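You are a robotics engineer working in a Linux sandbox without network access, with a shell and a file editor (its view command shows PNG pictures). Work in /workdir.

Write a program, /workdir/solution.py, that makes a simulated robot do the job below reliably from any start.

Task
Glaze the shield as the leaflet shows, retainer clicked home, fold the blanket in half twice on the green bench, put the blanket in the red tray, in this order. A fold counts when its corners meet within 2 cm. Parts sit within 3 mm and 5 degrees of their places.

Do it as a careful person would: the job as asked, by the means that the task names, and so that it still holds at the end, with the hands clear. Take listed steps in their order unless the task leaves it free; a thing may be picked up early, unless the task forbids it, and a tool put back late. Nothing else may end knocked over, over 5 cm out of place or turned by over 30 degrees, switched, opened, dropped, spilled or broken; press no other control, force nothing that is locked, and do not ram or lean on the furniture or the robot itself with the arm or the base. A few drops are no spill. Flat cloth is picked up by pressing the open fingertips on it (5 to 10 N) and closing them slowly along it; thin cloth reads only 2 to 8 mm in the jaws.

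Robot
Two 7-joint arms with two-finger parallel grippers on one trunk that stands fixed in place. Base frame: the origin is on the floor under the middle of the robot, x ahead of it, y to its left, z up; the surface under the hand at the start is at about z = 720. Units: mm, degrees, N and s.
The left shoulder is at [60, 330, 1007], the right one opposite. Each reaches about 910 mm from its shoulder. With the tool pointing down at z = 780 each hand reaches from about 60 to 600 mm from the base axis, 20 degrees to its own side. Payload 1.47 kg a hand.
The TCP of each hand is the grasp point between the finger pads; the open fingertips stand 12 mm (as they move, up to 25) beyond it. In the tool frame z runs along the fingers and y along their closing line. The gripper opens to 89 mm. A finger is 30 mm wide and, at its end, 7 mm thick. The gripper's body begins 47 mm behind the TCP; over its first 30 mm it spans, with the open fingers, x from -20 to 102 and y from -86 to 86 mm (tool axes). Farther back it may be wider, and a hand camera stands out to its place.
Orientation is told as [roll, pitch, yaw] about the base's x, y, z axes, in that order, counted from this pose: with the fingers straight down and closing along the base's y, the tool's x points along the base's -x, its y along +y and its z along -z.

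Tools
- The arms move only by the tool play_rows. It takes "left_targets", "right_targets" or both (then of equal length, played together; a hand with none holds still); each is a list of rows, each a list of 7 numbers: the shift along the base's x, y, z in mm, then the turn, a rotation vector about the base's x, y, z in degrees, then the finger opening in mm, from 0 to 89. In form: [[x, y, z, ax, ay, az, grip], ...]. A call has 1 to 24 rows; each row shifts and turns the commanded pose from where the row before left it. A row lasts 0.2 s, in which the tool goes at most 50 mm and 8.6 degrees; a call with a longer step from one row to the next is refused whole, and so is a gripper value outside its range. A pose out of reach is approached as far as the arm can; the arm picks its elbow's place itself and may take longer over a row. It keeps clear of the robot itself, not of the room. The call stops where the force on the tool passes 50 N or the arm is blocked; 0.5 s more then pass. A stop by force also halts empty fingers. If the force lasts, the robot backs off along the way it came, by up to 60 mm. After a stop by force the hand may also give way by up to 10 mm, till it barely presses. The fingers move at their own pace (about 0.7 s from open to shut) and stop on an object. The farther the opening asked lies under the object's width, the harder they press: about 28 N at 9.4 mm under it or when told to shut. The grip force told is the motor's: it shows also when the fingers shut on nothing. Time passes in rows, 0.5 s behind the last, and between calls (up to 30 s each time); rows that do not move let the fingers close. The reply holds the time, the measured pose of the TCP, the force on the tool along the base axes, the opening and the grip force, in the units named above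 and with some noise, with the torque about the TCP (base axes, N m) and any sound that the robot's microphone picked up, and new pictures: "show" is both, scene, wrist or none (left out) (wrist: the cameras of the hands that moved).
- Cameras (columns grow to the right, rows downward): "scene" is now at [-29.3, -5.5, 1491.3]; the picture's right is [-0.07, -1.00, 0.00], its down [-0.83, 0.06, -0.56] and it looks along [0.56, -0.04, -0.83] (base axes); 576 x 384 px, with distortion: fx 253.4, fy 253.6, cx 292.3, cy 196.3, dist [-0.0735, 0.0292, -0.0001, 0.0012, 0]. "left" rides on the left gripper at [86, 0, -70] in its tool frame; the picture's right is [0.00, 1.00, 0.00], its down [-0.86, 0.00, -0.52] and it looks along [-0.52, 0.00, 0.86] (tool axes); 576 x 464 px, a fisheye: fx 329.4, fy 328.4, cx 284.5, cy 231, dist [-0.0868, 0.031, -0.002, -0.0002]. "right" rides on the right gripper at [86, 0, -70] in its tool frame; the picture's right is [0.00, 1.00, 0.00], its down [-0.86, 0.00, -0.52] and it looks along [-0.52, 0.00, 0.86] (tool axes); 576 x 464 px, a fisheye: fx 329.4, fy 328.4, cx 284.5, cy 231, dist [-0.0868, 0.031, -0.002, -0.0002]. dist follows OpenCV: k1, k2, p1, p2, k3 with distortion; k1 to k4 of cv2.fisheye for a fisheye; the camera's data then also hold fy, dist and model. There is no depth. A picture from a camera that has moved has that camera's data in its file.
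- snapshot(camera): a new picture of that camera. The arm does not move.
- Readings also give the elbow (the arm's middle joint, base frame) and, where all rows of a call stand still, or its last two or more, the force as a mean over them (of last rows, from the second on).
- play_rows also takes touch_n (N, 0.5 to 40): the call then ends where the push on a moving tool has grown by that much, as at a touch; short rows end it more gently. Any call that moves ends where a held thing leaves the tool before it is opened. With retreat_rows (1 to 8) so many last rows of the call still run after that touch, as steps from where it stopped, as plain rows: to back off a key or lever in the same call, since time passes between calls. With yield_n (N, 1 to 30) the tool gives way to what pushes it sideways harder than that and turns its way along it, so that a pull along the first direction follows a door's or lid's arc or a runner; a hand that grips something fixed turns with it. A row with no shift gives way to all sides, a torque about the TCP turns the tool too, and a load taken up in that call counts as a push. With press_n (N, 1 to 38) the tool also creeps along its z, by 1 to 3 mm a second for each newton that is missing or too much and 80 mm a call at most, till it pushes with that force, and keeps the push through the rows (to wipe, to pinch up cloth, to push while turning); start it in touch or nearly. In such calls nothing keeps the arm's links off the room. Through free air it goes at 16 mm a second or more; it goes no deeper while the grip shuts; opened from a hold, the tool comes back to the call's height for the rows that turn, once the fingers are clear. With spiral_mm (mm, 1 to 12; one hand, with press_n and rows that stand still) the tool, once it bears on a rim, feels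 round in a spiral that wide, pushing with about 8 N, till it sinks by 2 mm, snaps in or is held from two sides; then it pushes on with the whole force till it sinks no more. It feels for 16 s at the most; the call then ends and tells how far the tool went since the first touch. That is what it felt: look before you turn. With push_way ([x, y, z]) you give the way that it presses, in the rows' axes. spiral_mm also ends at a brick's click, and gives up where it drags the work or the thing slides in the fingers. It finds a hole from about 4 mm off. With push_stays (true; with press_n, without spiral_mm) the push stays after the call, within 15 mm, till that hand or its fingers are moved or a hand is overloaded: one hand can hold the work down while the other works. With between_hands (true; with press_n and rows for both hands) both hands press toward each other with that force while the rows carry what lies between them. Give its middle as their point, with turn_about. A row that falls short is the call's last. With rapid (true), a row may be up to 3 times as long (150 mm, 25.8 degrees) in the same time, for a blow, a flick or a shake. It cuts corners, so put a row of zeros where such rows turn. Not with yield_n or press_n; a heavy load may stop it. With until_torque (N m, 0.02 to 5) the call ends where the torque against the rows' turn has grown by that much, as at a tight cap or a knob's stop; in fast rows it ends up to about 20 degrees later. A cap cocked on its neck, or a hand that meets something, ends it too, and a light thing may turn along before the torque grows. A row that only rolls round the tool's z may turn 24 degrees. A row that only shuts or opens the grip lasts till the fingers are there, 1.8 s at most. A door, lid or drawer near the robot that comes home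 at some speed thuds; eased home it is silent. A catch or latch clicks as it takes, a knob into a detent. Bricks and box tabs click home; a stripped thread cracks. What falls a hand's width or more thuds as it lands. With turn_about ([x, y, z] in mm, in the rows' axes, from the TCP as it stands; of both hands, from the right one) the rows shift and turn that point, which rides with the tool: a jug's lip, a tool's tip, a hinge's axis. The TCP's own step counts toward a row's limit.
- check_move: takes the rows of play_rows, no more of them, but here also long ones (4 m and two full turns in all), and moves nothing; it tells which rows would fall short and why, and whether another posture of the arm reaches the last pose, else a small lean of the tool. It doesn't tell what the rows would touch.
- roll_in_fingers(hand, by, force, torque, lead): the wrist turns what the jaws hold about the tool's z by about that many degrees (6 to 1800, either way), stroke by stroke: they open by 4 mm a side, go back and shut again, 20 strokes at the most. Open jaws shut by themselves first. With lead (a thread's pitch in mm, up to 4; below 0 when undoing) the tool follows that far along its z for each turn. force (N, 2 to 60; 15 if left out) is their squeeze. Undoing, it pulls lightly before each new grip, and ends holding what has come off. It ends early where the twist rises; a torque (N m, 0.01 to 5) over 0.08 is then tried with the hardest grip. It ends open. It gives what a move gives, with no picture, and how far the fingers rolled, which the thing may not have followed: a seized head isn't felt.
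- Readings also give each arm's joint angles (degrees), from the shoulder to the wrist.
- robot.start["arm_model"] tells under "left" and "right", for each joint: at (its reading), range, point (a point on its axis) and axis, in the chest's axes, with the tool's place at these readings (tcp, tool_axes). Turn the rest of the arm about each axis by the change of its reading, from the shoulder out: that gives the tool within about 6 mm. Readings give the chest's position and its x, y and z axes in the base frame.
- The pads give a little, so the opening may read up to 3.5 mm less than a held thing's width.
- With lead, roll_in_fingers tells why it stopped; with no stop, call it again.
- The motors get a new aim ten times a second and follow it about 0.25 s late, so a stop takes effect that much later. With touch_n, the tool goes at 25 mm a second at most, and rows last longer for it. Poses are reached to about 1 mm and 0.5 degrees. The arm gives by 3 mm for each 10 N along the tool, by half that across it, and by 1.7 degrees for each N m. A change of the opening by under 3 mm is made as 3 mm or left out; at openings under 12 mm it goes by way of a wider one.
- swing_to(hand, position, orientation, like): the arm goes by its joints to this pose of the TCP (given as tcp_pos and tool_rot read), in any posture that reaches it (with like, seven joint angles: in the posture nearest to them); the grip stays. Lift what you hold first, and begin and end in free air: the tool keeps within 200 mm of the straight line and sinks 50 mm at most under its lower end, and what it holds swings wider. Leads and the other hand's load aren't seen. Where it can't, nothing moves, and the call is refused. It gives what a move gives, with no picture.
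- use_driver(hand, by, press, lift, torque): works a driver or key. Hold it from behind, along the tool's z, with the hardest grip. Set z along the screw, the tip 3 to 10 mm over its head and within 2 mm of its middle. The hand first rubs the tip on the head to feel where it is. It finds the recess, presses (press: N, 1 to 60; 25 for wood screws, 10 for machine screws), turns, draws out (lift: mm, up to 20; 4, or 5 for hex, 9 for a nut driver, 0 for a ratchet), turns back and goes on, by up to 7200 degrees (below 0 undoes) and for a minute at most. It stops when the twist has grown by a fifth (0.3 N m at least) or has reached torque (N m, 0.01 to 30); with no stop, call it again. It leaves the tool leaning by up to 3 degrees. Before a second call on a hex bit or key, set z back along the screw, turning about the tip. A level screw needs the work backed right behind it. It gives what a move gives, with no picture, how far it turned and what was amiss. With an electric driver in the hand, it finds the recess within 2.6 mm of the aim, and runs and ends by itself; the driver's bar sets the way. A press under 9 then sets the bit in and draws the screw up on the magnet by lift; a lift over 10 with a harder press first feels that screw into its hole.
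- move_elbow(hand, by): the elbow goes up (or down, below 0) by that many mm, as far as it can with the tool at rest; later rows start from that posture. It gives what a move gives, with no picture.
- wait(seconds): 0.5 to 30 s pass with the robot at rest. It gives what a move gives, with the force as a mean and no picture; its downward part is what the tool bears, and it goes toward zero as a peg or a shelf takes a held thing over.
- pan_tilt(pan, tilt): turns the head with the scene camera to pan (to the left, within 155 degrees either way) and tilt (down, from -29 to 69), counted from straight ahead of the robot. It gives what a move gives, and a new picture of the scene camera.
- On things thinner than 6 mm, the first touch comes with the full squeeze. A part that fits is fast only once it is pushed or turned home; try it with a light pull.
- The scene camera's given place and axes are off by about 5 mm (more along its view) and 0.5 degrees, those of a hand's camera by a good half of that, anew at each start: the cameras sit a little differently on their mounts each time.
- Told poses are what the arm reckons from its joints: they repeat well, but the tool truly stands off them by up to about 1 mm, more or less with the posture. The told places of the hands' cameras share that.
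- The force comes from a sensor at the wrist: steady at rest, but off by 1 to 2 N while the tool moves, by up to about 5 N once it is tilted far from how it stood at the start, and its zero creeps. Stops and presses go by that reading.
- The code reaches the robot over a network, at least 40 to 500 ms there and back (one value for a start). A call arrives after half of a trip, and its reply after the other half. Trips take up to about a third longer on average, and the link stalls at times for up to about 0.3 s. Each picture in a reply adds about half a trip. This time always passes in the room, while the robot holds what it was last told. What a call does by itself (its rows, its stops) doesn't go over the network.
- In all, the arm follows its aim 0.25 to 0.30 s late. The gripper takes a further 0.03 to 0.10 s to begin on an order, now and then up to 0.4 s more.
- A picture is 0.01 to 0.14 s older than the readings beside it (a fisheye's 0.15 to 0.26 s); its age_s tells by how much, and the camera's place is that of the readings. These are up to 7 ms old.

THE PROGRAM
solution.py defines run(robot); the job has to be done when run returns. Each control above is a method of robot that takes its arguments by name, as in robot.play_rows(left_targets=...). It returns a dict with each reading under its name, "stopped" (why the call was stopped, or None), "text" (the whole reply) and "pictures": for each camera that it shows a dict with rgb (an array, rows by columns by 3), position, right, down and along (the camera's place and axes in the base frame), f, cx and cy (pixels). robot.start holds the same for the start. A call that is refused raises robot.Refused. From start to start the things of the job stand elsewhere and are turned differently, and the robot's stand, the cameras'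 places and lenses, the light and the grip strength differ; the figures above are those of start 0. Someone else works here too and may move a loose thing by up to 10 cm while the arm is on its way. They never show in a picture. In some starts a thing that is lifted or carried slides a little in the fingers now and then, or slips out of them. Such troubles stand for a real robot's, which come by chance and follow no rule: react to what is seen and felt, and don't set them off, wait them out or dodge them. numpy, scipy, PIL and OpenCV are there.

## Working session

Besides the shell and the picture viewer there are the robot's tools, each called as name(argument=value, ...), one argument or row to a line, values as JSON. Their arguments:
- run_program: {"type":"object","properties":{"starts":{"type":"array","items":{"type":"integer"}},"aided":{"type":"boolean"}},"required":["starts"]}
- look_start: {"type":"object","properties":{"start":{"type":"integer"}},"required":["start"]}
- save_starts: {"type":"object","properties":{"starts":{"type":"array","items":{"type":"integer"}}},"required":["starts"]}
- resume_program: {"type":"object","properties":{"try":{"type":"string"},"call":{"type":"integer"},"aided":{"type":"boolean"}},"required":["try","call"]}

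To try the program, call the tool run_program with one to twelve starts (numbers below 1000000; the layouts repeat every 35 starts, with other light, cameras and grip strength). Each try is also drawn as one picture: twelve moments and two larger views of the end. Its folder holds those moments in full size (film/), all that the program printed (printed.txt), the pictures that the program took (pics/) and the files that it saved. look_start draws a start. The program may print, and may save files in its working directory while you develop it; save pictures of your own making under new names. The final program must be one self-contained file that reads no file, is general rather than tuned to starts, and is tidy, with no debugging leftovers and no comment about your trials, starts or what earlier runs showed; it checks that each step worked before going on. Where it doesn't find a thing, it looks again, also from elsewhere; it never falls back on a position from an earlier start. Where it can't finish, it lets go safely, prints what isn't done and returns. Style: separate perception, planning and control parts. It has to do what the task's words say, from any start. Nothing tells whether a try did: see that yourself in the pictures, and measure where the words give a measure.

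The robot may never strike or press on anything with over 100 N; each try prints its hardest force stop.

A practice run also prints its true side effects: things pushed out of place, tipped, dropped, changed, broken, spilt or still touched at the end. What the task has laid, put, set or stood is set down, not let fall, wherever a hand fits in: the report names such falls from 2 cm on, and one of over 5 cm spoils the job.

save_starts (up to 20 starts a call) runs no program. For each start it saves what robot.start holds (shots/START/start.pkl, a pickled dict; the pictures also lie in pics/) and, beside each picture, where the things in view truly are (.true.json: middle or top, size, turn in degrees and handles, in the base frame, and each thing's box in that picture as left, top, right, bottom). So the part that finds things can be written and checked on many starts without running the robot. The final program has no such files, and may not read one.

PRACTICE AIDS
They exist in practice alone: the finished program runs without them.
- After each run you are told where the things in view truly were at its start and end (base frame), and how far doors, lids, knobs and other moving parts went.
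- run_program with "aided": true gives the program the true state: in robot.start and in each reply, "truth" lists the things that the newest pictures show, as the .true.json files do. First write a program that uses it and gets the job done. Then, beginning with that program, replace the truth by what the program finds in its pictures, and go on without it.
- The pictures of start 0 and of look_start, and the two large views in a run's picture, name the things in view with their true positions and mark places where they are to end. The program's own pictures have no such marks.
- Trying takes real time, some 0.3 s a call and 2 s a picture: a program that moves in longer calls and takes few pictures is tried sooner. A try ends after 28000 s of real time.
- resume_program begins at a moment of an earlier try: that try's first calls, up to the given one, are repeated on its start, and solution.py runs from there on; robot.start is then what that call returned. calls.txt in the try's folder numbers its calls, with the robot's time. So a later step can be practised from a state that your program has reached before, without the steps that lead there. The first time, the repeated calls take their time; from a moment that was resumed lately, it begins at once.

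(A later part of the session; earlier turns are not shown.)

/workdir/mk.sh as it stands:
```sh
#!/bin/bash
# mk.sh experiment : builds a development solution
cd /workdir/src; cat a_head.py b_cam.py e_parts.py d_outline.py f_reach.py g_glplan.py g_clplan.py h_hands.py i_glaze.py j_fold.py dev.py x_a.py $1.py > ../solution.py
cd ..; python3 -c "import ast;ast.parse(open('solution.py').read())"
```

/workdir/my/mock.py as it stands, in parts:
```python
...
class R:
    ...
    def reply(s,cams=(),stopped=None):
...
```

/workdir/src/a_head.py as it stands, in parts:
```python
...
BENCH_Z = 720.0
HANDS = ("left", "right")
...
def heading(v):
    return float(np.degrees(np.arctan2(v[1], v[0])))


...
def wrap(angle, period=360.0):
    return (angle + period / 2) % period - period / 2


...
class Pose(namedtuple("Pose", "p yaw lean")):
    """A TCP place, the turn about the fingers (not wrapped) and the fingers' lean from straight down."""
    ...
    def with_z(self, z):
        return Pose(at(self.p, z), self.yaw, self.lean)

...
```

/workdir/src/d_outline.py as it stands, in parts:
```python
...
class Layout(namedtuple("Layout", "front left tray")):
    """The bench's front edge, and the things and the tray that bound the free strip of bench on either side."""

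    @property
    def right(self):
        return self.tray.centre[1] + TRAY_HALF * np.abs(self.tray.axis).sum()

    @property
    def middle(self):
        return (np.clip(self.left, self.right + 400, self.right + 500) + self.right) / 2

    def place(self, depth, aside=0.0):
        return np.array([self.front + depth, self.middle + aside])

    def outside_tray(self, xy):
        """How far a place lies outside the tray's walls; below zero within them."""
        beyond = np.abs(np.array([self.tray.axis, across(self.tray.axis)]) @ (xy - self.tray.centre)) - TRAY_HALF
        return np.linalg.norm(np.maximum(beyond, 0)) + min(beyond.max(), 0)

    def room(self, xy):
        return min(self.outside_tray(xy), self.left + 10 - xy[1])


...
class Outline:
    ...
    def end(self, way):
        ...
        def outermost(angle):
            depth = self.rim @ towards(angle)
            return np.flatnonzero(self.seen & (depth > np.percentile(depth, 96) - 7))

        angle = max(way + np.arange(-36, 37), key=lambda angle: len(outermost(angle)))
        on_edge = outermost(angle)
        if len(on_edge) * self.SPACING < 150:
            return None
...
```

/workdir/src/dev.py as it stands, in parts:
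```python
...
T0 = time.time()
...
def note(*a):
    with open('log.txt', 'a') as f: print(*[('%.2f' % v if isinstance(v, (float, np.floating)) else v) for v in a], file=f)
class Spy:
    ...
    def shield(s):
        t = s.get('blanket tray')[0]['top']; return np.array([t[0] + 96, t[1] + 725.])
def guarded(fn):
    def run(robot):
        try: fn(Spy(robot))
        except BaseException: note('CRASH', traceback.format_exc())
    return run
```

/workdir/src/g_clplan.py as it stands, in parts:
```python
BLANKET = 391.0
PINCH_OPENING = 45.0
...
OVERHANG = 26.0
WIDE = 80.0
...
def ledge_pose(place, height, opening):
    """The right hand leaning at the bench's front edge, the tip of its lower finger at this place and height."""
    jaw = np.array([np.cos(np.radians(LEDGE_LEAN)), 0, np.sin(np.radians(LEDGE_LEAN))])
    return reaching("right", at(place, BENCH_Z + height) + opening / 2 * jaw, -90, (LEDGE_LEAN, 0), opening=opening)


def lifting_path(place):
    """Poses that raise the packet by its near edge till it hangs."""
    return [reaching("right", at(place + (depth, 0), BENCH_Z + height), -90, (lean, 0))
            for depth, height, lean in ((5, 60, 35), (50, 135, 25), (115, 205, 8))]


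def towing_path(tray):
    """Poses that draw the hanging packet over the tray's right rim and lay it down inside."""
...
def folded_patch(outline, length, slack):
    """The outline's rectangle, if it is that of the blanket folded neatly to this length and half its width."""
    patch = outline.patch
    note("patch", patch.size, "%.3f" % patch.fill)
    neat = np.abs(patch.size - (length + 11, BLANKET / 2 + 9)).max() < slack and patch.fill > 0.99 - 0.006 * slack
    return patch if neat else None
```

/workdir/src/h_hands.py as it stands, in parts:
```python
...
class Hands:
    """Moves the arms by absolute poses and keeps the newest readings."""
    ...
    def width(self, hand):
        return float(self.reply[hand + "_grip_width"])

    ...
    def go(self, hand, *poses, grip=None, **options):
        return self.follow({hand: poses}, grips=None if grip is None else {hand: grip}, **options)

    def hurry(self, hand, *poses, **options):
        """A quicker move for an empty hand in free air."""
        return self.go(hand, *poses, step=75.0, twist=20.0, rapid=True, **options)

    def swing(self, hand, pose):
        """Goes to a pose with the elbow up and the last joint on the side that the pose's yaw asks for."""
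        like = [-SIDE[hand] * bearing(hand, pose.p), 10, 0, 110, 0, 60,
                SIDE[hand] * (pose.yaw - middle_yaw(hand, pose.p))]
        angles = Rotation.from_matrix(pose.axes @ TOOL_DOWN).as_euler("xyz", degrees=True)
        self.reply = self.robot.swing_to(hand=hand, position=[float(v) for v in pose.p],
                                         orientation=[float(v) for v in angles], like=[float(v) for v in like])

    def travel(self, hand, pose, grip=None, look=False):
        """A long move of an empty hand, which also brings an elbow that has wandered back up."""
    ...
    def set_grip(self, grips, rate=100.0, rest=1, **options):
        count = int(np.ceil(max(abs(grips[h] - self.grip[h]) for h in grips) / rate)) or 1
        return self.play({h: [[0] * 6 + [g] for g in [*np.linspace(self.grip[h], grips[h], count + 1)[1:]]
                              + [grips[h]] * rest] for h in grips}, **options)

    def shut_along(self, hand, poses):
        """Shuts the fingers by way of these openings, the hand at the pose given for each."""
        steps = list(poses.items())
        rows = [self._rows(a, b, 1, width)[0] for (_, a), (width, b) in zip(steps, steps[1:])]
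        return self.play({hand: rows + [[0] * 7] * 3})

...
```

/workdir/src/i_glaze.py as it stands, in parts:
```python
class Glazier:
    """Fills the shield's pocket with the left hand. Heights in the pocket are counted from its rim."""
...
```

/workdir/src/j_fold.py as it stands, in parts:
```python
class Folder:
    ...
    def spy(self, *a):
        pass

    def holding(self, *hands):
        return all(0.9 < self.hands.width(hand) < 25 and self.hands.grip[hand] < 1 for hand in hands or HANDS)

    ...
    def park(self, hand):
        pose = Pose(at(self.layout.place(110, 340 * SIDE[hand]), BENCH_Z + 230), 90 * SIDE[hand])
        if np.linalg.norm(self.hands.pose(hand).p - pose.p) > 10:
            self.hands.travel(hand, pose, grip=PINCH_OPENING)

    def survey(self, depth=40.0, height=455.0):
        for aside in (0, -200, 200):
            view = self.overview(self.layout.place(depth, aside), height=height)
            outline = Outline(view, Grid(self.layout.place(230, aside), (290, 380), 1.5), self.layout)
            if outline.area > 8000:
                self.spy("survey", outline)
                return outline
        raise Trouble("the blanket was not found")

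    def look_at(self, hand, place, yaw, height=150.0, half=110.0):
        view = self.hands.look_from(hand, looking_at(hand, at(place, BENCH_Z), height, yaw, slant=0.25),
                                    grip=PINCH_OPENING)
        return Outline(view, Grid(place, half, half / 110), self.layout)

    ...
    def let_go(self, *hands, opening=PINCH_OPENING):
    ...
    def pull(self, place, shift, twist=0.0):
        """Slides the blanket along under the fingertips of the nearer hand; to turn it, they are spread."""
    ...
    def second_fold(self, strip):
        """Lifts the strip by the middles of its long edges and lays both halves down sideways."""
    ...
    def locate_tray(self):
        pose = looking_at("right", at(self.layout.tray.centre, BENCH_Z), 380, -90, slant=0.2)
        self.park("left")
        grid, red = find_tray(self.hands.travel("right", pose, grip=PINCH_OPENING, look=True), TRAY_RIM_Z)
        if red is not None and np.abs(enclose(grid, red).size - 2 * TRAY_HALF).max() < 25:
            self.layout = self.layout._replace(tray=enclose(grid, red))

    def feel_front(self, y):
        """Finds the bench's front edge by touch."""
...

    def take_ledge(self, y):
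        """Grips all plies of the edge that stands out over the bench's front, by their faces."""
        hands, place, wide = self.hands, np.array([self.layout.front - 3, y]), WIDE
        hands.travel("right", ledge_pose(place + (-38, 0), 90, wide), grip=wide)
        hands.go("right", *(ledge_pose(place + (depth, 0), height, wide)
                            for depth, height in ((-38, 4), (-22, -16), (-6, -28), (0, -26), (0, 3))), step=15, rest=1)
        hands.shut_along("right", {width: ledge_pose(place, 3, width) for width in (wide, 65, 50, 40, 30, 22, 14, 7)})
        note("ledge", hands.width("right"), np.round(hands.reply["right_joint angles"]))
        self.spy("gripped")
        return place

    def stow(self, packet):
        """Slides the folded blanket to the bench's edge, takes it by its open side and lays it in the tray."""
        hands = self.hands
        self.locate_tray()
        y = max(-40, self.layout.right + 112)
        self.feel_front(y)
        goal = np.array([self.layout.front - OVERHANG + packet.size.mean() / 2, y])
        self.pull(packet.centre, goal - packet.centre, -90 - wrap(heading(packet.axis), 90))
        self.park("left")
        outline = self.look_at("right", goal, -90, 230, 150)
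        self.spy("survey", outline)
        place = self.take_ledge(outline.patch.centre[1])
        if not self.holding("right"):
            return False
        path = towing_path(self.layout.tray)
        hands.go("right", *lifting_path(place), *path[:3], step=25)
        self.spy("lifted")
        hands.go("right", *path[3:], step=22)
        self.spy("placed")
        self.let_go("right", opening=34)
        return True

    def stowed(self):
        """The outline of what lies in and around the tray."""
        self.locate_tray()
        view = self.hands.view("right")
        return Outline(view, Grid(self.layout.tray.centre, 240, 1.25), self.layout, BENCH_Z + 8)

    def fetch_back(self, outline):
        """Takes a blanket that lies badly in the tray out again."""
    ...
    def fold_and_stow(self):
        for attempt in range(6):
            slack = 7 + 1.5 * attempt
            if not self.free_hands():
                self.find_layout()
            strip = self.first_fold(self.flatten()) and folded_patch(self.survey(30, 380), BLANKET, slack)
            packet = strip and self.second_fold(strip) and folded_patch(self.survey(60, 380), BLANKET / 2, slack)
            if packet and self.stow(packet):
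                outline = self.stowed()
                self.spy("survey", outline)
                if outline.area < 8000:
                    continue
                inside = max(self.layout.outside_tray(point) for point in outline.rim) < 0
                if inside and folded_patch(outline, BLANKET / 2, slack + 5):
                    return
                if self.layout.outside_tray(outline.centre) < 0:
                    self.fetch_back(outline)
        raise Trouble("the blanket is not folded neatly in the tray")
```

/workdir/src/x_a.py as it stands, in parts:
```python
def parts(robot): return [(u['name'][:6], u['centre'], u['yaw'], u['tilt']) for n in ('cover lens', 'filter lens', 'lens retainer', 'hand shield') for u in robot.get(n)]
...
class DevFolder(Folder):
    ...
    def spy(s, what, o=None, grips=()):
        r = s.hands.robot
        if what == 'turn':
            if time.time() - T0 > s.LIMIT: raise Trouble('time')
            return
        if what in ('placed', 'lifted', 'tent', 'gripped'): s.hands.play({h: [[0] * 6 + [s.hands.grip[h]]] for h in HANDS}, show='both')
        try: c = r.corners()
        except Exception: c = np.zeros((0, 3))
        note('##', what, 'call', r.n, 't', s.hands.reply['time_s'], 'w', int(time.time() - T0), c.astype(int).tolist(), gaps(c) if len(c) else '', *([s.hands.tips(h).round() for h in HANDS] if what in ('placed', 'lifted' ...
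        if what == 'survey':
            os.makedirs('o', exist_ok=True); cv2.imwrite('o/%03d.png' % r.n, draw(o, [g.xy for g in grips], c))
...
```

View /workdir/my/a.png

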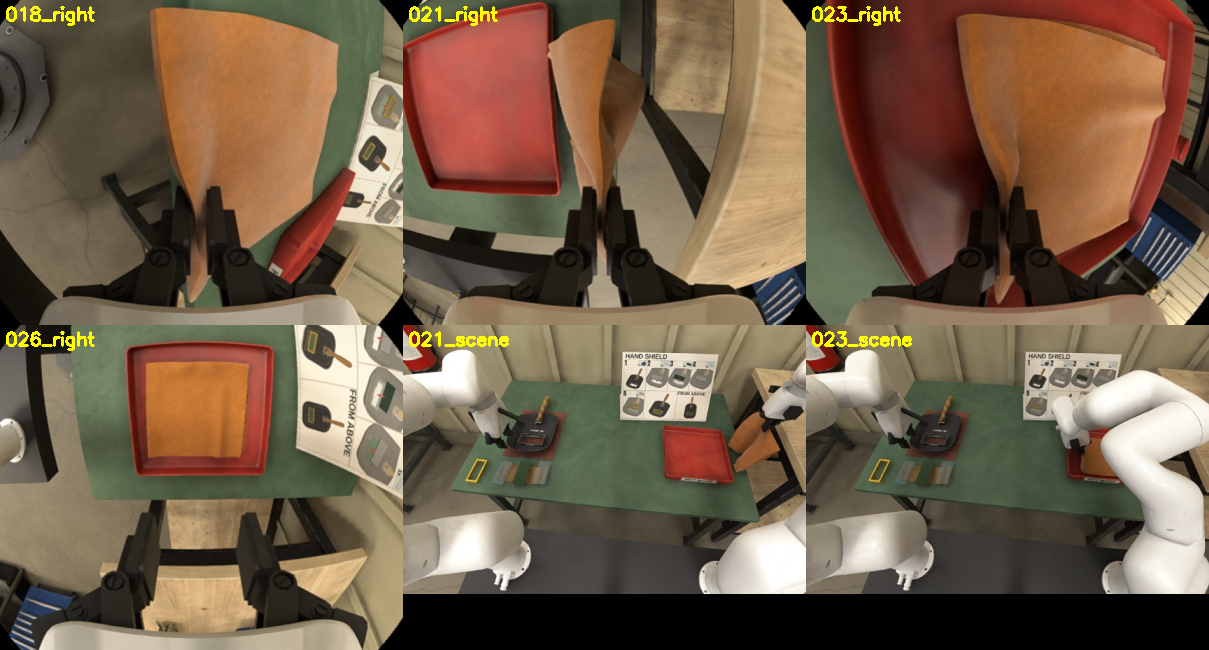

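```bash
cd /workdir; cat > src/k_main.py <<'EOF'


def raise_hands(hands):
    """Brings both hands high above their own sides, the elbows up."""
    for hand, pose in (("right", Pose([380, -400, 1100], -90)), ("left", Pose([440, 420, 1080], 180))):
        try:
            hands.swing(hand, pose)
        except hands.robot.Refused:
            hands.hurry(hand, pose)


def let_go_safely(hands):
    """Sets down whatever a hand still holds and lifts both hands clear."""
    for hand in HANDS:
        if hands.width(hand) > hands.grip[hand] + 0.9:
            hands.go(hand, hands.pose(hand).with_z(BENCH_Z + 26), step=10, touch_n=4)
            hands.set_grip({hand: min(max(hands.width(hand) + 10, PINCH_OPENING), 89)}, rate=10)
        pose = hands.pose(hand)
        hands.go(hand, pose.with_z(max(pose.p[2], BENCH_Z + 220)), step=25)


def run(robot):
    hands = Hands(robot)
    steps = [("glazing the shield", Glazier(hands).glaze),
             ("folding the blanket and laying it in the tray", Folder(hands).fold_and_stow)]
    for index, (_, step) in enumerate(steps):
        try:
            raise_hands(hands)
            step()
        except (Trouble, robot.Refused) as trouble:
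            print(f"Not done: {'; '.join(name for name, _ in steps[index:])} ({trouble})")
            break
    else:
        print("The shield is glazed and the folded blanket lies in the tray.")
    let_go_safely(hands)
EOF
python3 - <<'EOF'
s=open('src/d_outline.py').read()
s=s.replace('''            return np.flatnonzero(self.seen & (depth > np.percentile(depth, 96) - 7))

''','''            return np.flatnonzero(self.seen & (depth > np.percentile(depth, 96) - 7))

        if not self.found:
            return None
''')
s=s.replace('''    @property
    def corners(self):
        return [v for v in self.vertices if 68 < v.angle < 112 and v.blunt < 9]
''','''    @property
    def found(self):
        return self.area > 8000
''')
open('src/d_outline.py','w').write(s)
s=open('src/j_fold.py').read()
s=s.replace('if outline.area > 8000:','if outline.found:').replace('if outline.area < 8000:','if not outline.found:')
a=s.index('    def take_ledge'); b=s.index('    def stowed')
s=s[:a]+'''    def take_ledge(self, y):
        """Grips all plies of the crease that stands out over the bench's front; tells whether that worked."""
        hands, place = self.hands, np.array([self.layout.front - 3, y])
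        hands.travel("right", ledge_pose(place + (-38, 0), 90, WIDE), grip=WIDE)
        hands.go("right", *(ledge_pose(place + (depth, 0), height, WIDE)
                            for depth, height in ((-38, 4), (-22, -16), (-6, -28), (0, -26), (0, 3))), step=15, rest=1)
        hands.shut_along("right", {width: ledge_pose(place, 3, width) for width in (WIDE, 65, 50, 40, 30, 22, 14, 7)})
        note("ledge", hands.width("right"), np.round(hands.reply["right_joint angles"]))
        self.spy("gripped")
        if self.holding("right") and hands.width("right") > 4:
            hands.go("right", *lifting_path(place), step=25)
            return self.holding("right")
        self.let_go("right")
        return False

    def stow(self, packet):
        """Turns the folded blanket's crease out over the bench's edge, takes it there and lays it in the tray."""
        hands = self.hands
        self.locate_tray()
        y = max(-40, self.layout.right + 115)
        self.feel_front(y)
        goal, twist = np.array([self.layout.front - OVERHANG + packet.size.mean() / 2, y]), -90
        for _ in range(3):
            self.pull(packet.centre, goal - packet.centre, twist - wrap(heading(packet.axis), 90))
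            self.park("left")
            outline = self.look_at("right", goal, -90, 230, 170)
            self.spy("survey", outline)
            if not outline.found:
                return False
            packet, twist = outline.patch, 0
            note("at ledge", packet.centre - goal, wrap(heading(packet.axis), 90))
            if abs(packet.centre[0] - goal[0]) < 11 and abs(wrap(heading(packet.axis), 90)) < 8:
                break
        if not self.take_ledge(packet.centre[1]):
            return False
        path = towing_path(self.layout.tray)
        hands.go("right", *path[:3], step=25, rest=3)
        self.spy("lifted")
        hands.go("right", *path[3:], step=22)
        self.spy("placed")
        self.let_go("right", opening=34)
        return True

'''+s[b:]
s=s.replace('''            packet = strip and self.second_fold(strip) and folded_patch(self.survey(60, 380), BLANKET / 2, slack)
''','''            packet = strip and self.second_fold(strip) and folded_patch(self.survey(60, 380), BLANKET / 2, slack)
            note("ROUND", attempt, bool(strip), bool(packet))
''')
open('src/j_fold.py','w').write(s)
s=open('src/x_a.py').read()
s=s.replace("if what in ('placed', 'lifted', 'tent', 'gripped'):","if what in ('placed',):")
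open('src/x_a.py','w').write(s)
EOF
grep -n "\.corners\b" src/*.py | grep -v "end.corners\|near.corners\|far.corners\|e.corners\|r.corners" | head
cat > src/x_20.py <<'EOF'

_run, _glaze = run, Glazier.glaze
def _glz(self):
    try: _glaze(self)
    finally: note('GLAZED', parts(self.hands.robot), self.hands.reply['time_s'], 'w', int(time.time() - T0))
Glazier.glaze = _glz
_Folder = Folder
Folder = DevFolder
DevFolder.LIMIT = 3000
def experiment(robot):
    note('S', robot.shield()); _run(robot); note('FINISHED', int(time.time() - T0))
run = guarded(experiment)
EOF
sed -i 's/j_fold.py dev.py/j_fold.py k_main.py dev.py/' mk.sh; ./mk.sh x_20; cat my/mock.py | head -60
```

```text
"""crude mock robot for catching python errors: python3 mock.py [start]"""
import sys, os, numpy as np, cv2, json, importlib.util, pickle
from scipy.spatial.transform import Rotation as Ro
START=int(sys.argv[1]) if len(sys.argv)>1 else 0
d='/tmp/mock_start%d'%START; os.system('rm -rf %s; mkdir -p %s'%(d,d)); os.chdir(d)
sp=importlib.util.spec_from_file_location('s','/workdir/solution.py'); m=importlib.util.module_from_spec(sp); sp.loader.exec_module(m)
st=pickle.load(open('/workdir/shots/0/start.pkl','rb'))
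S=np.array([[656,315],[756,465],[706,265]][START%3],float)
class Refused(Exception): pass
def rect(c,yaw,l,w,z): return m.Box.level(m.at(c,z),yaw,(l,w,0)).point(np.array([[1,1,0],[-1,1,0],[-1,-1,0],[1,-1,0]])*[l/2,w/2,0])
class R:
    Refused=Refused
    def __init__(s):
        s.log=[]; s.t=0; s.P={h:m.Pose(st[h+'_tcp_pos'],0) for h in m.HANDS}; s.g={h:89. for h in m.HANDS}; s.w=dict(s.g); s.held={}
        B=lambda k,o,z,y:[k,m.Box.level(m.at(S+o,z),y,m.PART_SIZE[k])]
        s.parts=[B('cover',(-271,-95),733,5),B('cover',(-271,75),733,-7),B('filter',(-271,-10),733.5,0),B('retainer',(-230,-200),726.5,40)]
        x0=S[0]-361; yc=S[1]-355; s.o=np.array([x0,yc])
        s.shapes=[np.array(p,float)+s.o for p in ([(170,-90),(260,-130),(400,-60),(330,110),(200,80)],[(380,-200),(130,0),(380,210)],[(15,-195),(405,-195),(405,195),(15,195)])]
        s.cloth=s.shapes.pop(0); s.two=False; s.stage=0
        s.start=s.reply(['left','right','scene'])
    def pic(s,c):
        d={k:v for k,v in st['pictures'][c].items()}
        if c!='scene':
            A=s.P[c].axes; d['position']=s.P[c].p+A@[86,0,-70]; d['right']=A@[0,1,0]; d['down']=A@[-.856,0,-.517]; d['along']=A@[-.517,0,.856]
        v=m.View(d); im=np.zeros(v.rgb.shape,np.uint8); im[:]=(120,105,88)
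        def poly(P,col,a=1):
            Q=np.concatenate([np.linspace(p,q,30) for p,q in zip(P,np.roll(P,-1,0))]); uv=v.project(Q)
            o=im.copy(); cv2.fillPoly(o,[np.round(np.clip(uv,-2000,2000)*16).astype(np.int32)],col,cv2.LINE_AA,4); im[:]=im*(1-a)+o*a
        poly(rect(S+(-11,-335),0,700,1200,720),(85,97,71)); poly(rect(S,0,380,230,722),(100,55,42)); poly(rect(S,0,362,205,745),(45,43,40))
        poly(rect(S+(-99,0),90,115,57,744),(115,108,95)); poly(rect(S+(-99,0),90,109,51,744),(95,50,38))
        poly(rect(S+(-271,-10),0,70,200,726),(150,105,65)); poly(rect(S+(-96,-725),0,270,270,724),(140,45,32)); poly(rect(S+(-96,-725),0,270,270,755),(140,45,32))
        poly(np.array([[S[0]+70,S[1]-781,720],[S[0]+70,S[1]-361,720],[S[0]+150,S[1]-361,985],[S[0]+150,S[1]-781,985]]),(200,195,180))
        cl=s.cloth
        if s.two and min(s.P[h].p[2] for h in m.HANDS)>1000:
            a,b=s.P['left'].p,s.P['right'].p; poly(np.array([a,b,b-[0,0,340],a-[0,0,340]]),(160,95,47))
        else:
            poly(np.c_[cl,np.full(len(cl),722.)],(160,95,47))
        for k,b in sorted(s.parts,key=lambda p:p[1].centre[2]):
            q=np.array([[1,1,1],[-1,1,1],[-1,-1,1],[1,-1,1]])*b.size/2
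            if k=='retainer':
                for z in np.linspace(-1,1,6):
                    for c_,hs in (((0,21.5),(54,3.5)),((0,-21.5),(54,3.5)),((50.5,0),(3.5,25)),((-50.5,0),(3.5,25))): poly(b.point(np.array([[1,1,0],[-1,1,0],[-1,-1,0],[1,-1,0]])*[*hs,0]+[*c_,6.5*z]),(200,160,55))
            else: poly(b.point(q),(28,55,32) if k=='filter' else (115,130,135),1 if k=='filter' else .6)
        d['rgb']=im; return d
    def reply(s,cams=(),stopped=None):
        r=dict(time_s=s.t,stopped=stopped,text='',heard='snap' if s.t>60 else None,pictures={c:s.pic(c) for c in cams},sound='click')
        for h in m.HANDS:
            P=s.P[h]; r[h+'_tcp_pos']=P.p.round(1).tolist(); r[h+'_tool_rot']=Ro.from_matrix(P.axes@m.TOOL_DOWN).as_euler('xyz',degrees=True).round(1).tolist()
            q7=m.SIDE[h]*(P.yaw-m.middle_yaw(h,P.p))
            if abs(q7)>176 and s.t>0: print('q7',h,round(q7),s.t)
            if not m.within_reach(h,P.shifted(*(-12*m.unit(P.p-m.shoulder(h))))): print('reach',h,P.p,s.t)
            r[h+'_joint angles']=[0]*6+[q7]; r[h+'_force']=[0,0,0]; r[h+'_ft_torque']=[0,0,0]; r[h+'_grip_width']=s.w[h]; r[h+'_gripper_force']=0
        r['truth']=[dict(name=k+' lens',centre=b.centre.tolist(),yaw=0,tilt=0) for k,b in s.parts]+[dict(name='lens retainer',centre=s.parts[3][1].centre.tolist(),yaw=40,tilt=0),dict(name='blanket tray',top=[S[0]-96,S[1]-725,724]),dict(name='blanket',own_corners=[[0,0,0]]*4,lies_open=0,corners=[],top_z=0,centre=[*s.cloth.mean(0),0])]
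        return r
    def play_rows(s,left_targets=None,right_targets=None,show=None,rapid=False,touch_n=None,press_n=None,**k):
        T={h:t for h,t in (('left',left_targets),('right',right_targets)) if t is not None}; stop=None
        assert len({len(t) for t in T.values()})==1
        for h,rows in T.items():
            assert 1<=len(rows)<=24,len(rows)
            for r in rows:
```

```bash
cd /workdir; timeout 500 python3 my/mock.py 0 2>&1 | tail -5; tail -15 /tmp/mock_start0/log.txt | cut -c1-200; grep -c . /tmp/mock_start0/log.txt; grep -A12 CRASH /tmp/mock_start0/log.txt
```

```text
stretched 414.99
together None [3.2, 3.2]
FINISHED 15
Not done: folding the blanket and laying it in the tray (the blanket could not be spread)
time 1013.0000000000019
## survey call 403 t 952.70 w 15 [[0, 0, 0], [0, 0, 0], [0, 0, 0], [0, 0, 0]] [0, 0, 0, 0, 0, 0] [198.8 198.8] 0.99
end 195.34
pinch [('left', [433.0, -182.0, 743.0], [0.0, 0.0], 3.2)]
together None [3.2, 3.2]
together None [3.2, 3.2]
stretched 365.19
together None [3.2, 3.2]
## survey call 414 t 981.40 w 15 [[0, 0, 0], [0, 0, 0], [0, 0, 0], [0, 0, 0]] [0, 0, 0, 0, 0, 0] [198.8 198.8] 0.99
end 196.37
pinch [('right', [433.0, -32.0, 743.0], [0.0, 0.0], 3.2)]
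together None [3.2, 3.2]
together None [3.2, 3.2]
stretched 414.99
together None [3.2, 3.2]
FINISHED 15
237
```

run_program(
  starts=[35,36,37,38,39,40,41,42,43,44,45,46],
  aided=true,
)

```text
start 35: the program ran to its end; ended at 724 s after 276 calls; force stops 0; side effects: none; picture: runs/026_start35/film.png
truly, at the start (base frame, mm): cover lens middle [377.0, 225.0, 733.0], turned -5.0 degrees; cover lens middle [385.0, 390.0, 733.0], turned 0.0 degrees; filter lens middle [394.0, 313.0, 733.0], turned -3.0 degrees; lens retainer middle [421.0, 121.0, 726.0], turned 42.0 degrees; blanket middle [597.0, -117.0, 742.0], its own corners [[621.0, -40.0, 721.0], [708.0, -153.0, 722.0], [467.0, -163.0, 721.0], [516.0, -3.0, 721.0]], 23% lying open; green bench top [645.0, -20.0, 720.0], turned -90.0 degrees; blanket tray top [560.0, -410.0, 724.0], turned -90.0 degrees; hand shield middle [656.0, 315.0, 744.0], turned -90.0 degrees; red tray middle [560.0, -410.0, 737.0], turned -90.0 degrees
truly, at the end (base frame, mm): cover lens middle [554.0, 311.0, 739.0], turned -89.0 degrees; filter lens middle [555.0, 311.0, 736.0], turned -89.0 degrees; lens retainer middle [555.0, 311.0, 747.0], turned -89.0 degrees; blanket middle [564.0, -407.0, 729.0], its own corners [[646.0, -514.0, 729.0], [643.0, -509.0, 725.0], [634.0, -501.0, 725.0], [645.0, -501.0, 729.0]], 26% lying open; green bench top [645.0, -20.0, 720.0], turned -90.0 degrees; blanket tray top [560.0, -410.0, 724.0], turned -90.0 degrees; hand shield middle [654.0, 313.0, 744.0], turned -89.0 degrees; red tray middle [560.0, -410.0, 737.0], turned -90.0 degrees
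The shield is glazed and the folded blanket lies in the tray.

start 36: the program ran to its end; ended at 656 s after 267 calls; force stops 0; side effects: none; picture: runs/026_start36/film.png
truly, at the start (base frame, mm): cover lens middle [433.0, 214.0, 733.0], turned 7.0 degrees; cover lens middle [437.0, 389.0, 733.0], turned -3.0 degrees; filter lens middle [435.0, 305.0, 733.0], turned 0.0 degrees; lens retainer middle [488.0, 112.0, 726.0], turned -4.0 degrees; blanket middle [554.0, -91.0, 741.0], its own corners [[569.0, -9.0, 721.0], [670.0, -113.0, 721.0], [469.0, -205.0, 721.0], [435.0, -8.0, 722.0]], 27% lying open; green bench top [695.0, -20.0, 720.0], turned -90.0 degrees; blanket tray top [610.0, -410.0, 724.0], turned -90.0 degrees; hand shield middle [706.0, 315.0, 744.0], turned -90.0 degrees; red tray middle [610.0, -410.0, 737.0], turned -90.0 degrees; leaflet middle [892.0, -392.0, 853.0], turned -91.0 degrees
truly, at the end (base frame, mm): cover lens middle [602.0, 309.0, 739.0], turned -89.0 degrees; filter lens middle [604.0, 309.0, 736.0], turned -88.0 degrees; lens retainer middle [603.0, 309.0, 747.0], turned -89.0 degrees; blanket middle [611.0, -406.0, 728.0], its own corners [[696.0, -495.0, 725.0], [698.0, -503.0, 726.0], [700.0, -510.0, 727.0], [699.0, -496.0, 745.0]], 26% lying open; green bench top [695.0, -20.0, 720.0], turned -90.0 degrees; blanket tray top [610.0, -410.0, 724.0], turned -90.0 degrees; hand shield middle [702.0, 312.0, 744.0], turned -89.0 degrees; red tray middle [610.0, -410.0, 737.0], turned -90.0 degrees; leaflet middle [892.0, -392.0, 853.0], turned -91.0 degrees
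The shield is glazed and the folded blanket lies in the tray.

start 37: the program ran to its end; ended at 785 s after 346 calls; force stops 0; side effects: none; picture: runs/026_start37/film.png
truly, at the start (base frame, mm): cover lens middle [441.0, 328.0, 733.0], turned -1.0 degrees; cover lens middle [437.0, 484.0, 733.0], turned -4.0 degrees; filter lens middle [444.0, 402.0, 733.0], turned 4.0 degrees; lens retainer middle [491.0, 211.0, 726.0], turned 3.0 degrees; blanket middle [612.0, -17.0, 739.0], its own corners [[651.0, 52.0, 721.0], [747.0, -47.0, 721.0], [519.0, -110.0, 721.0], [543.0, 121.0, 722.0]], 33% lying open; green bench top [695.0, 80.0, 720.0], turned -90.0 degrees; blanket tray top [610.0, -310.0, 724.0], turned -90.0 degrees; red tray middle [610.0, -310.0, 737.0], turned -90.0 degrees
truly, at the end (base frame, mm): cover lens middle [604.0, 410.0, 739.0], turned -89.0 degrees; filter lens middle [605.0, 410.0, 736.0], turned -89.0 degrees; lens retainer middle [605.0, 410.0, 747.0], turned -88.0 degrees; blanket middle [574.0, 40.0, 722.0], its own corners [[396.0, -172.0, 721.0], [778.0, -121.0, 721.0], [743.0, 249.0, 721.0], [398.0, 197.0, 745.0]], 97% lying open; green bench top [695.0, 80.0, 720.0], turned -90.0 degrees; blanket tray top [610.0, -310.0, 724.0], turned -90.0 degrees; leaflet middle [868.0, -282.0, 853.0], turned -92.0 degrees; hand shield middle [704.0, 413.0, 744.0], turned -89.0 degrees; red tray middle [610.0, -310.0, 737.0], turned -90.0 degrees
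Not done: folding the blanket and laying it in the tray (time)

start 38: the program ran to its end; ended at 953 s after 430 calls; force stops 1, the hardest at 50 N; side effects: none; picture: runs/026_start38/film.png
truly, at the start (base frame, mm): cover lens middle [397.0, 323.0, 733.0], turned 0.0 degrees; cover lens middle [378.0, 491.0, 733.0], turned -3.0 degrees; filter lens middle [385.0, 405.0, 733.0], turned 0.0 degrees; lens retainer middle [469.0, 208.0, 726.0], turned -16.0 degrees; blanket middle [582.0, -11.0, 739.0], its own corners [[601.0, 52.0, 721.0], [700.0, -43.0, 724.0], [485.0, -77.0, 721.0], [461.0, 114.0, 721.0]], 32% lying open; green bench top [645.0, 80.0, 720.0], turned -90.0 degrees; blanket tray top [560.0, -310.0, 724.0], turned -90.0 degrees; red tray middle [560.0, -310.0, 737.0], turned -90.0 degrees; hand shield middle [656.0, 415.0, 744.0], turned -90.0 degrees
truly, at the end (base frame, mm): cover lens middle [554.0, 410.0, 739.0], turned -89.0 degrees; filter lens middle [555.0, 411.0, 736.0], turned -89.0 degrees; lens retainer middle [554.0, 411.0, 747.0], turned -89.0 degrees; blanket middle [505.0, 66.0, 722.0], its own corners [[603.0, 266.0, 725.0], [598.0, -125.0, 724.0], [321.0, -134.0, 721.0], [332.0, 245.0, 734.0]], 85% lying open; green bench top [645.0, 80.0, 720.0], turned -90.0 degrees; blanket tray top [560.0, -310.0, 724.0], turned -90.0 degrees; red tray middle [560.0, -310.0, 737.0], turned -90.0 degrees
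Not done: folding the blanket and laying it in the tray (time)

start 39: the program ran to its end; ended at 1082 s after 411 calls; force stops 0; side effects: none; picture: runs/026_start39/film.png
truly, at the start (base frame, mm): cover lens middle [387.0, 315.0, 733.0], turned 0.0 degrees; cover lens middle [385.0, 490.0, 733.0], turned 0.0 degrees; filter lens middle [380.0, 410.0, 733.0], turned 6.0 degrees; lens retainer middle [453.0, 227.0, 726.0], turned -166.0 degrees; blanket middle [548.0, -16.0, 741.0], its own corners [[566.0, 42.0, 721.0], [659.0, -49.0, 726.0], [458.0, -101.0, 721.0], [420.0, 114.0, 722.0]], 33% lying open; green bench top [645.0, 80.0, 720.0], turned -90.0 degrees; blanket tray top [560.0, -310.0, 724.0], turned -90.0 degrees; hand shield middle [656.0, 415.0, 744.0], turned -90.0 degrees
truly, at the end (base frame, mm): cover lens middle [554.0, 411.0, 739.0], turned -89.0 degrees; filter lens middle [555.0, 411.0, 736.0], turned -89.0 degrees; lens retainer middle [554.0, 411.0, 747.0], turned 91.0 degrees; blanket middle [501.0, -5.0, 724.0], its own corners [[420.0, 108.0, 721.0], [415.0, 86.0, 744.0], [402.0, 69.0, 721.0], [406.0, 78.0, 721.0]], 27% lying open; green bench top [645.0, 80.0, 720.0], turned -90.0 degrees; blanket tray top [560.0, -310.0, 724.0], turned -90.0 degrees; hand shield middle [653.0, 413.0, 744.0], turned -89.0 degrees; red tray middle [560.0, -310.0, 737.0], turned -90.0 degrees; leaflet middle [878.0, -260.0, 853.0], turned -92.0 degrees
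Not done: folding the blanket and laying it in the tray (time)

start 40: the program ran to its end; ended at 569 s after 252 calls; force stops 0; side effects: none; picture: runs/026_start40/film.png
truly, at the start (base frame, mm): cover lens middle [389.0, 227.0, 733.0], turned 1.0 degrees; cover lens middle [379.0, 389.0, 733.0], turned 8.0 degrees; filter lens middle [390.0, 299.0, 733.0], turned -3.0 degrees; lens retainer middle [560.0, 156.0, 726.0], turned 0.0 degrees; blanket middle [512.0, -114.0, 742.0], its own corners [[534.0, -61.0, 721.0], [631.0, -139.0, 721.0], [427.0, -201.0, 721.0], [432.0, -4.0, 721.0]], 25% lying open; green bench top [645.0, -20.0, 720.0], turned -90.0 degrees; blanket tray top [560.0, -410.0, 724.0], turned -90.0 degrees; hand shield middle [656.0, 315.0, 744.0], turned -90.0 degrees; leaflet middle [831.0, -294.0, 853.0], turned -95.0 degrees; red tray middle [560.0, -410.0, 737.0], turned -90.0 degrees
truly, at the end (base frame, mm): cover lens middle [553.0, 313.0, 739.0], turned -89.0 degrees; filter lens middle [554.0, 314.0, 736.0], turned -90.0 degrees; lens retainer middle [554.0, 313.0, 747.0], turned -90.0 degrees; blanket middle [560.0, -402.0, 728.0], its own corners [[657.0, -490.0, 725.0], [652.0, -497.0, 725.0], [649.0, -503.0, 729.0], [647.0, -495.0, 731.0]], 26% lying open; green bench top [645.0, -20.0, 720.0], turned -90.0 degrees; blanket tray top [560.0, -410.0, 724.0], turned -90.0 degrees; hand shield middle [653.0, 314.0, 744.0], turned -89.0 degrees; red tray middle [560.0, -410.0, 737.0], turned -90.0 degrees; leaflet middle [831.0, -294.0, 853.0], turned -95.0 degrees
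The shield is glazed and the folded blanket lies in the tray.

start 41: the program ran to its end; ended at 654 s after 308 calls; force stops 0; side effects: none; picture: runs/026_start41/film.png
truly, at the start (base frame, mm): cover lens middle [385.0, 270.0, 733.0], turned 0.0 degrees; cover lens middle [376.0, 446.0, 733.0], turned 9.0 degrees; filter lens middle [389.0, 351.0, 733.0], turned 7.0 degrees; lens retainer middle [341.0, -7.0, 726.0], turned 102.0 degrees; blanket middle [607.0, -4.0, 742.0], its own corners [[641.0, 69.0, 721.0], [724.0, -49.0, 721.0], [550.0, -108.0, 721.0], [536.0, 102.0, 721.0]], 24% lying open; blanket tray top [560.0, -360.0, 724.0], turned -90.0 degrees; hand shield middle [656.0, 365.0, 744.0], turned -90.0 degrees; red tray middle [560.0, -360.0, 737.0], turned -90.0 degrees
truly, at the end (base frame, mm): cover lens middle [385.0, 270.0, 733.0], turned 0.0 degrees; cover lens middle [459.0, 347.0, 750.0], turned -163.0 degrees; filter lens middle [468.0, 346.0, 750.0], turned -160.0 degrees; lens retainer middle [341.0, -7.0, 726.0], turned 102.0 degrees; blanket middle [607.0, -4.0, 742.0], its own corners [[641.0, 69.0, 721.0], [724.0, -49.0, 721.0], [550.0, -108.0, 721.0], [536.0, 102.0, 721.0]], 24% lying open; blanket tray top [560.0, -360.0, 724.0], turned -90.0 degrees; hand shield middle [588.0, 397.0, 744.0], turned -70.0 degrees; red tray middle [560.0, -360.0, 737.0], turned -90.0 degrees
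Not done: glazing the shield; folding the blanket and laying it in the tray (no filter was found)

start 42: the program ran to its end; ended at 919 s after 356 calls; force stops 0; side effects: none; picture: runs/026_start42/film.png
truly, at the start (base frame, mm): cover lens middle [435.0, 220.0, 733.0], turned 0.0 degrees; cover lens middle [437.0, 395.0, 733.0], turned -5.0 degrees; filter lens middle [426.0, 313.0, 733.0], turned 1.0 degrees; lens retainer middle [428.0, 126.0, 726.0], turned -36.0 degrees; blanket middle [541.0, -101.0, 737.0], its own corners [[570.0, -38.0, 721.0], [660.0, -133.0, 721.0], [426.0, -156.0, 721.0], [463.0, 32.0, 722.0]], 31% lying open; green bench top [695.0, -20.0, 720.0], turned -90.0 degrees; blanket tray top [610.0, -410.0, 724.0], turned -90.0 degrees; hand shield middle [706.0, 315.0, 744.0], turned -90.0 degrees; red tray middle [610.0, -410.0, 737.0], turned -90.0 degrees
truly, at the end (base frame, mm): cover lens middle [602.0, 308.0, 739.0], turned -88.0 degrees; filter lens middle [604.0, 309.0, 736.0], turned -88.0 degrees; lens retainer middle [603.0, 308.0, 747.0], turned -88.0 degrees; blanket middle [613.0, -404.0, 728.0], its own corners [[704.0, -501.0, 730.0], [701.0, -501.0, 728.0], [702.0, -500.0, 725.0], [712.0, -490.0, 725.0]], 25% lying open; green bench top [695.0, -20.0, 720.0], turned -90.0 degrees; blanket tray top [610.0, -410.0, 724.0], turned -90.0 degrees; hand shield middle [702.0, 312.0, 744.0], turned -88.0 degrees; red tray middle [610.0, -410.0, 737.0], turned -90.0 degrees; leaflet middle [935.0, -362.0, 853.0], turned -92.0 degrees
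The shield is glazed and the folded blanket lies in the tray.

start 43: the program ran to its end; ended at 832 s after 312 calls; force stops 0; side effects: none; picture: runs/026_start43/film.png
truly, at the start (base frame, mm): cover lens middle [485.0, 270.0, 733.0], turned 0.0 degrees; cover lens middle [488.0, 443.0, 733.0], turned 0.0 degrees; filter lens middle [488.0, 348.0, 733.0], turned 3.0 degrees; lens retainer middle [495.0, 165.0, 726.0], turned 4.0 degrees; blanket middle [649.0, -25.0, 738.0], its own corners [[675.0, 23.0, 721.0], [769.0, -68.0, 725.0], [571.0, -74.0, 721.0], [516.0, 112.0, 721.0]], 34% lying open; green bench top [745.0, 30.0, 720.0], turned -90.0 degrees; blanket tray top [660.0, -360.0, 724.0], turned -90.0 degrees
truly, at the end (base frame, mm): cover lens middle [653.0, 360.0, 739.0], turned -89.0 degrees; filter lens middle [654.0, 361.0, 736.0], turned -89.0 degrees; lens retainer middle [653.0, 361.0, 747.0], turned -89.0 degrees; blanket middle [660.0, -356.0, 728.0], its own corners [[760.0, -439.0, 725.0], [754.0, -445.0, 725.0], [754.0, -454.0, 727.0], [752.0, -449.0, 740.0]], 26% lying open; green bench top [745.0, 30.0, 720.0], turned -90.0 degrees; blanket tray top [660.0, -360.0, 724.0], turned -90.0 degrees; hand shield middle [752.0, 363.0, 744.0], turned -89.0 degrees; red tray middle [660.0, -360.0, 737.0], turned -90.0 degrees; leaflet middle [951.0, -266.0, 853.0], turned -96.0 degrees
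The shield is glazed and the folded blanket lies in the tray.

start 44: the program ran to its end; ended at 1142 s after 424 calls; force stops 1, the hardest at 50 N; side effects: none; picture: runs/026_start44/film.png
truly, at the start (base frame, mm): cover lens middle [477.0, 271.0, 733.0], turned -3.0 degrees; cover lens middle [477.0, 445.0, 733.0], turned 0.0 degrees; filter lens middle [483.0, 358.0, 733.0], turned 3.0 degrees; lens retainer middle [496.0, 159.0, 726.0], turned -8.0 degrees; blanket middle [637.0, -27.0, 740.0], its own corners [[658.0, 48.0, 721.0], [754.0, -53.0, 721.0], [529.0, -105.0, 721.0], [545.0, 89.0, 722.0]], 29% lying open; green bench top [745.0, 30.0, 720.0], turned -90.0 degrees; blanket tray top [660.0, -360.0, 724.0], turned -90.0 degrees; red tray middle [660.0, -360.0, 737.0], turned -90.0 degrees; hand shield middle [756.0, 365.0, 744.0], turned -90.0 degrees
truly, at the end (base frame, mm): cover lens middle [653.0, 358.0, 739.0], turned -89.0 degrees; filter lens middle [653.0, 359.0, 736.0], turned -88.0 degrees; lens retainer middle [653.0, 358.0, 747.0], turned -88.0 degrees; blanket middle [563.0, -83.0, 729.0], its own corners [[479.0, -32.0, 721.0], [492.0, -2.0, 724.0], [503.0, 12.0, 722.0], [493.0, 10.0, 724.0]], 19% lying open; green bench top [745.0, 30.0, 720.0], turned -90.0 degrees; blanket tray top [660.0, -362.0, 724.0], turned -91.0 degrees; hand shield middle [752.0, 361.0, 744.0], turned -88.0 degrees; red tray middle [660.0, -362.0, 737.0], turned -91.0 degrees; leaflet middle [940.0, -350.0, 853.0], turned -91.0 degrees
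Not done: folding the blanket and laying it in the tray (time)

start 45: the program ran to its end; ended at 623 s after 266 calls; force stops 0; side effects: none; picture: runs/026_start45/film.png
truly, at the start (base frame, mm): cover lens middle [378.0, 319.0, 733.0], turned -13.0 degrees; cover lens middle [380.0, 490.0, 733.0], turned 14.0 degrees; filter lens middle [392.0, 407.0, 733.0], turned 4.0 degrees; lens retainer middle [427.0, 229.0, 726.0], turned -1.0 degrees; blanket middle [518.0, -18.0, 742.0], its own corners [[548.0, 44.0, 721.0], [640.0, -63.0, 721.0], [426.0, -76.0, 721.0], [472.0, 95.0, 721.0]], 25% lying open; green bench top [645.0, 80.0, 720.0], turned -90.0 degrees; blanket tray top [560.0, -310.0, 724.0], turned -90.0 degrees; hand shield middle [656.0, 415.0, 744.0], turned -90.0 degrees; red tray middle [560.0, -310.0, 737.0], turned -90.0 degrees; leaflet middle [853.0, -288.0, 853.0], turned -91.0 degrees
truly, at the end (base frame, mm): cover lens middle [554.0, 411.0, 739.0], turned -89.0 degrees; filter lens middle [556.0, 411.0, 736.0], turned -89.0 degrees; lens retainer middle [555.0, 411.0, 747.0], turned -89.0 degrees; blanket middle [564.0, -306.0, 728.0], its own corners [[661.0, -403.0, 730.0], [658.0, -397.0, 731.0], [661.0, -392.0, 725.0], [653.0, -400.0, 725.0]], 25% lying open; green bench top [645.0, 80.0, 720.0], turned -90.0 degrees; blanket tray top [560.0, -310.0, 724.0], turned -90.0 degrees; hand shield middle [654.0, 413.0, 744.0], turned -89.0 degrees; red tray middle [560.0, -310.0, 737.0], turned -90.0 degrees; leaflet middle [853.0, -288.0, 853.0], turned -91.0 degrees
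The shield is glazed and the folded blanket lies in the tray.

start 46: the program ran to its end; ended at 979 s after 442 calls; force stops 0; side effects: none; picture: runs/026_start46/film.png
truly, at the start (base frame, mm): cover lens middle [482.0, 223.0, 733.0], turned 1.0 degrees; cover lens middle [480.0, 384.0, 733.0], turned -5.0 degrees; filter lens middle [488.0, 312.0, 733.0], turned -3.0 degrees; lens retainer middle [522.0, 122.0, 726.0], turned 37.0 degrees; blanket middle [724.0, -97.0, 740.0], its own corners [[745.0, -25.0, 721.0], [839.0, -127.0, 721.0], [608.0, -160.0, 721.0], [659.0, 23.0, 722.0]], 27% lying open; green bench top [745.0, -20.0, 720.0], turned -90.0 degrees; blanket tray top [660.0, -410.0, 724.0], turned -90.0 degrees; hand shield middle [756.0, 315.0, 744.0], turned -90.0 degrees
truly, at the end (base frame, mm): cover lens middle [657.0, 311.0, 739.0], turned -89.0 degrees; filter lens middle [657.0, 311.0, 736.0], turned -89.0 degrees; lens retainer middle [657.0, 311.0, 747.0], turned -89.0 degrees; blanket middle [595.0, -65.0, 721.0], its own corners [[790.0, 131.0, 721.0], [399.0, 122.0, 731.0], [395.0, -261.0, 721.0], [778.0, -247.0, 721.0]], 99% lying open; green bench top [745.0, -20.0, 720.0], turned -90.0 degrees; blanket tray top [660.0, -410.0, 724.0], turned -90.0 degrees; hand shield middle [755.0, 313.0, 744.0], turned -89.0 degrees
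Not done: folding the blanket and laying it in the tray (time)
```

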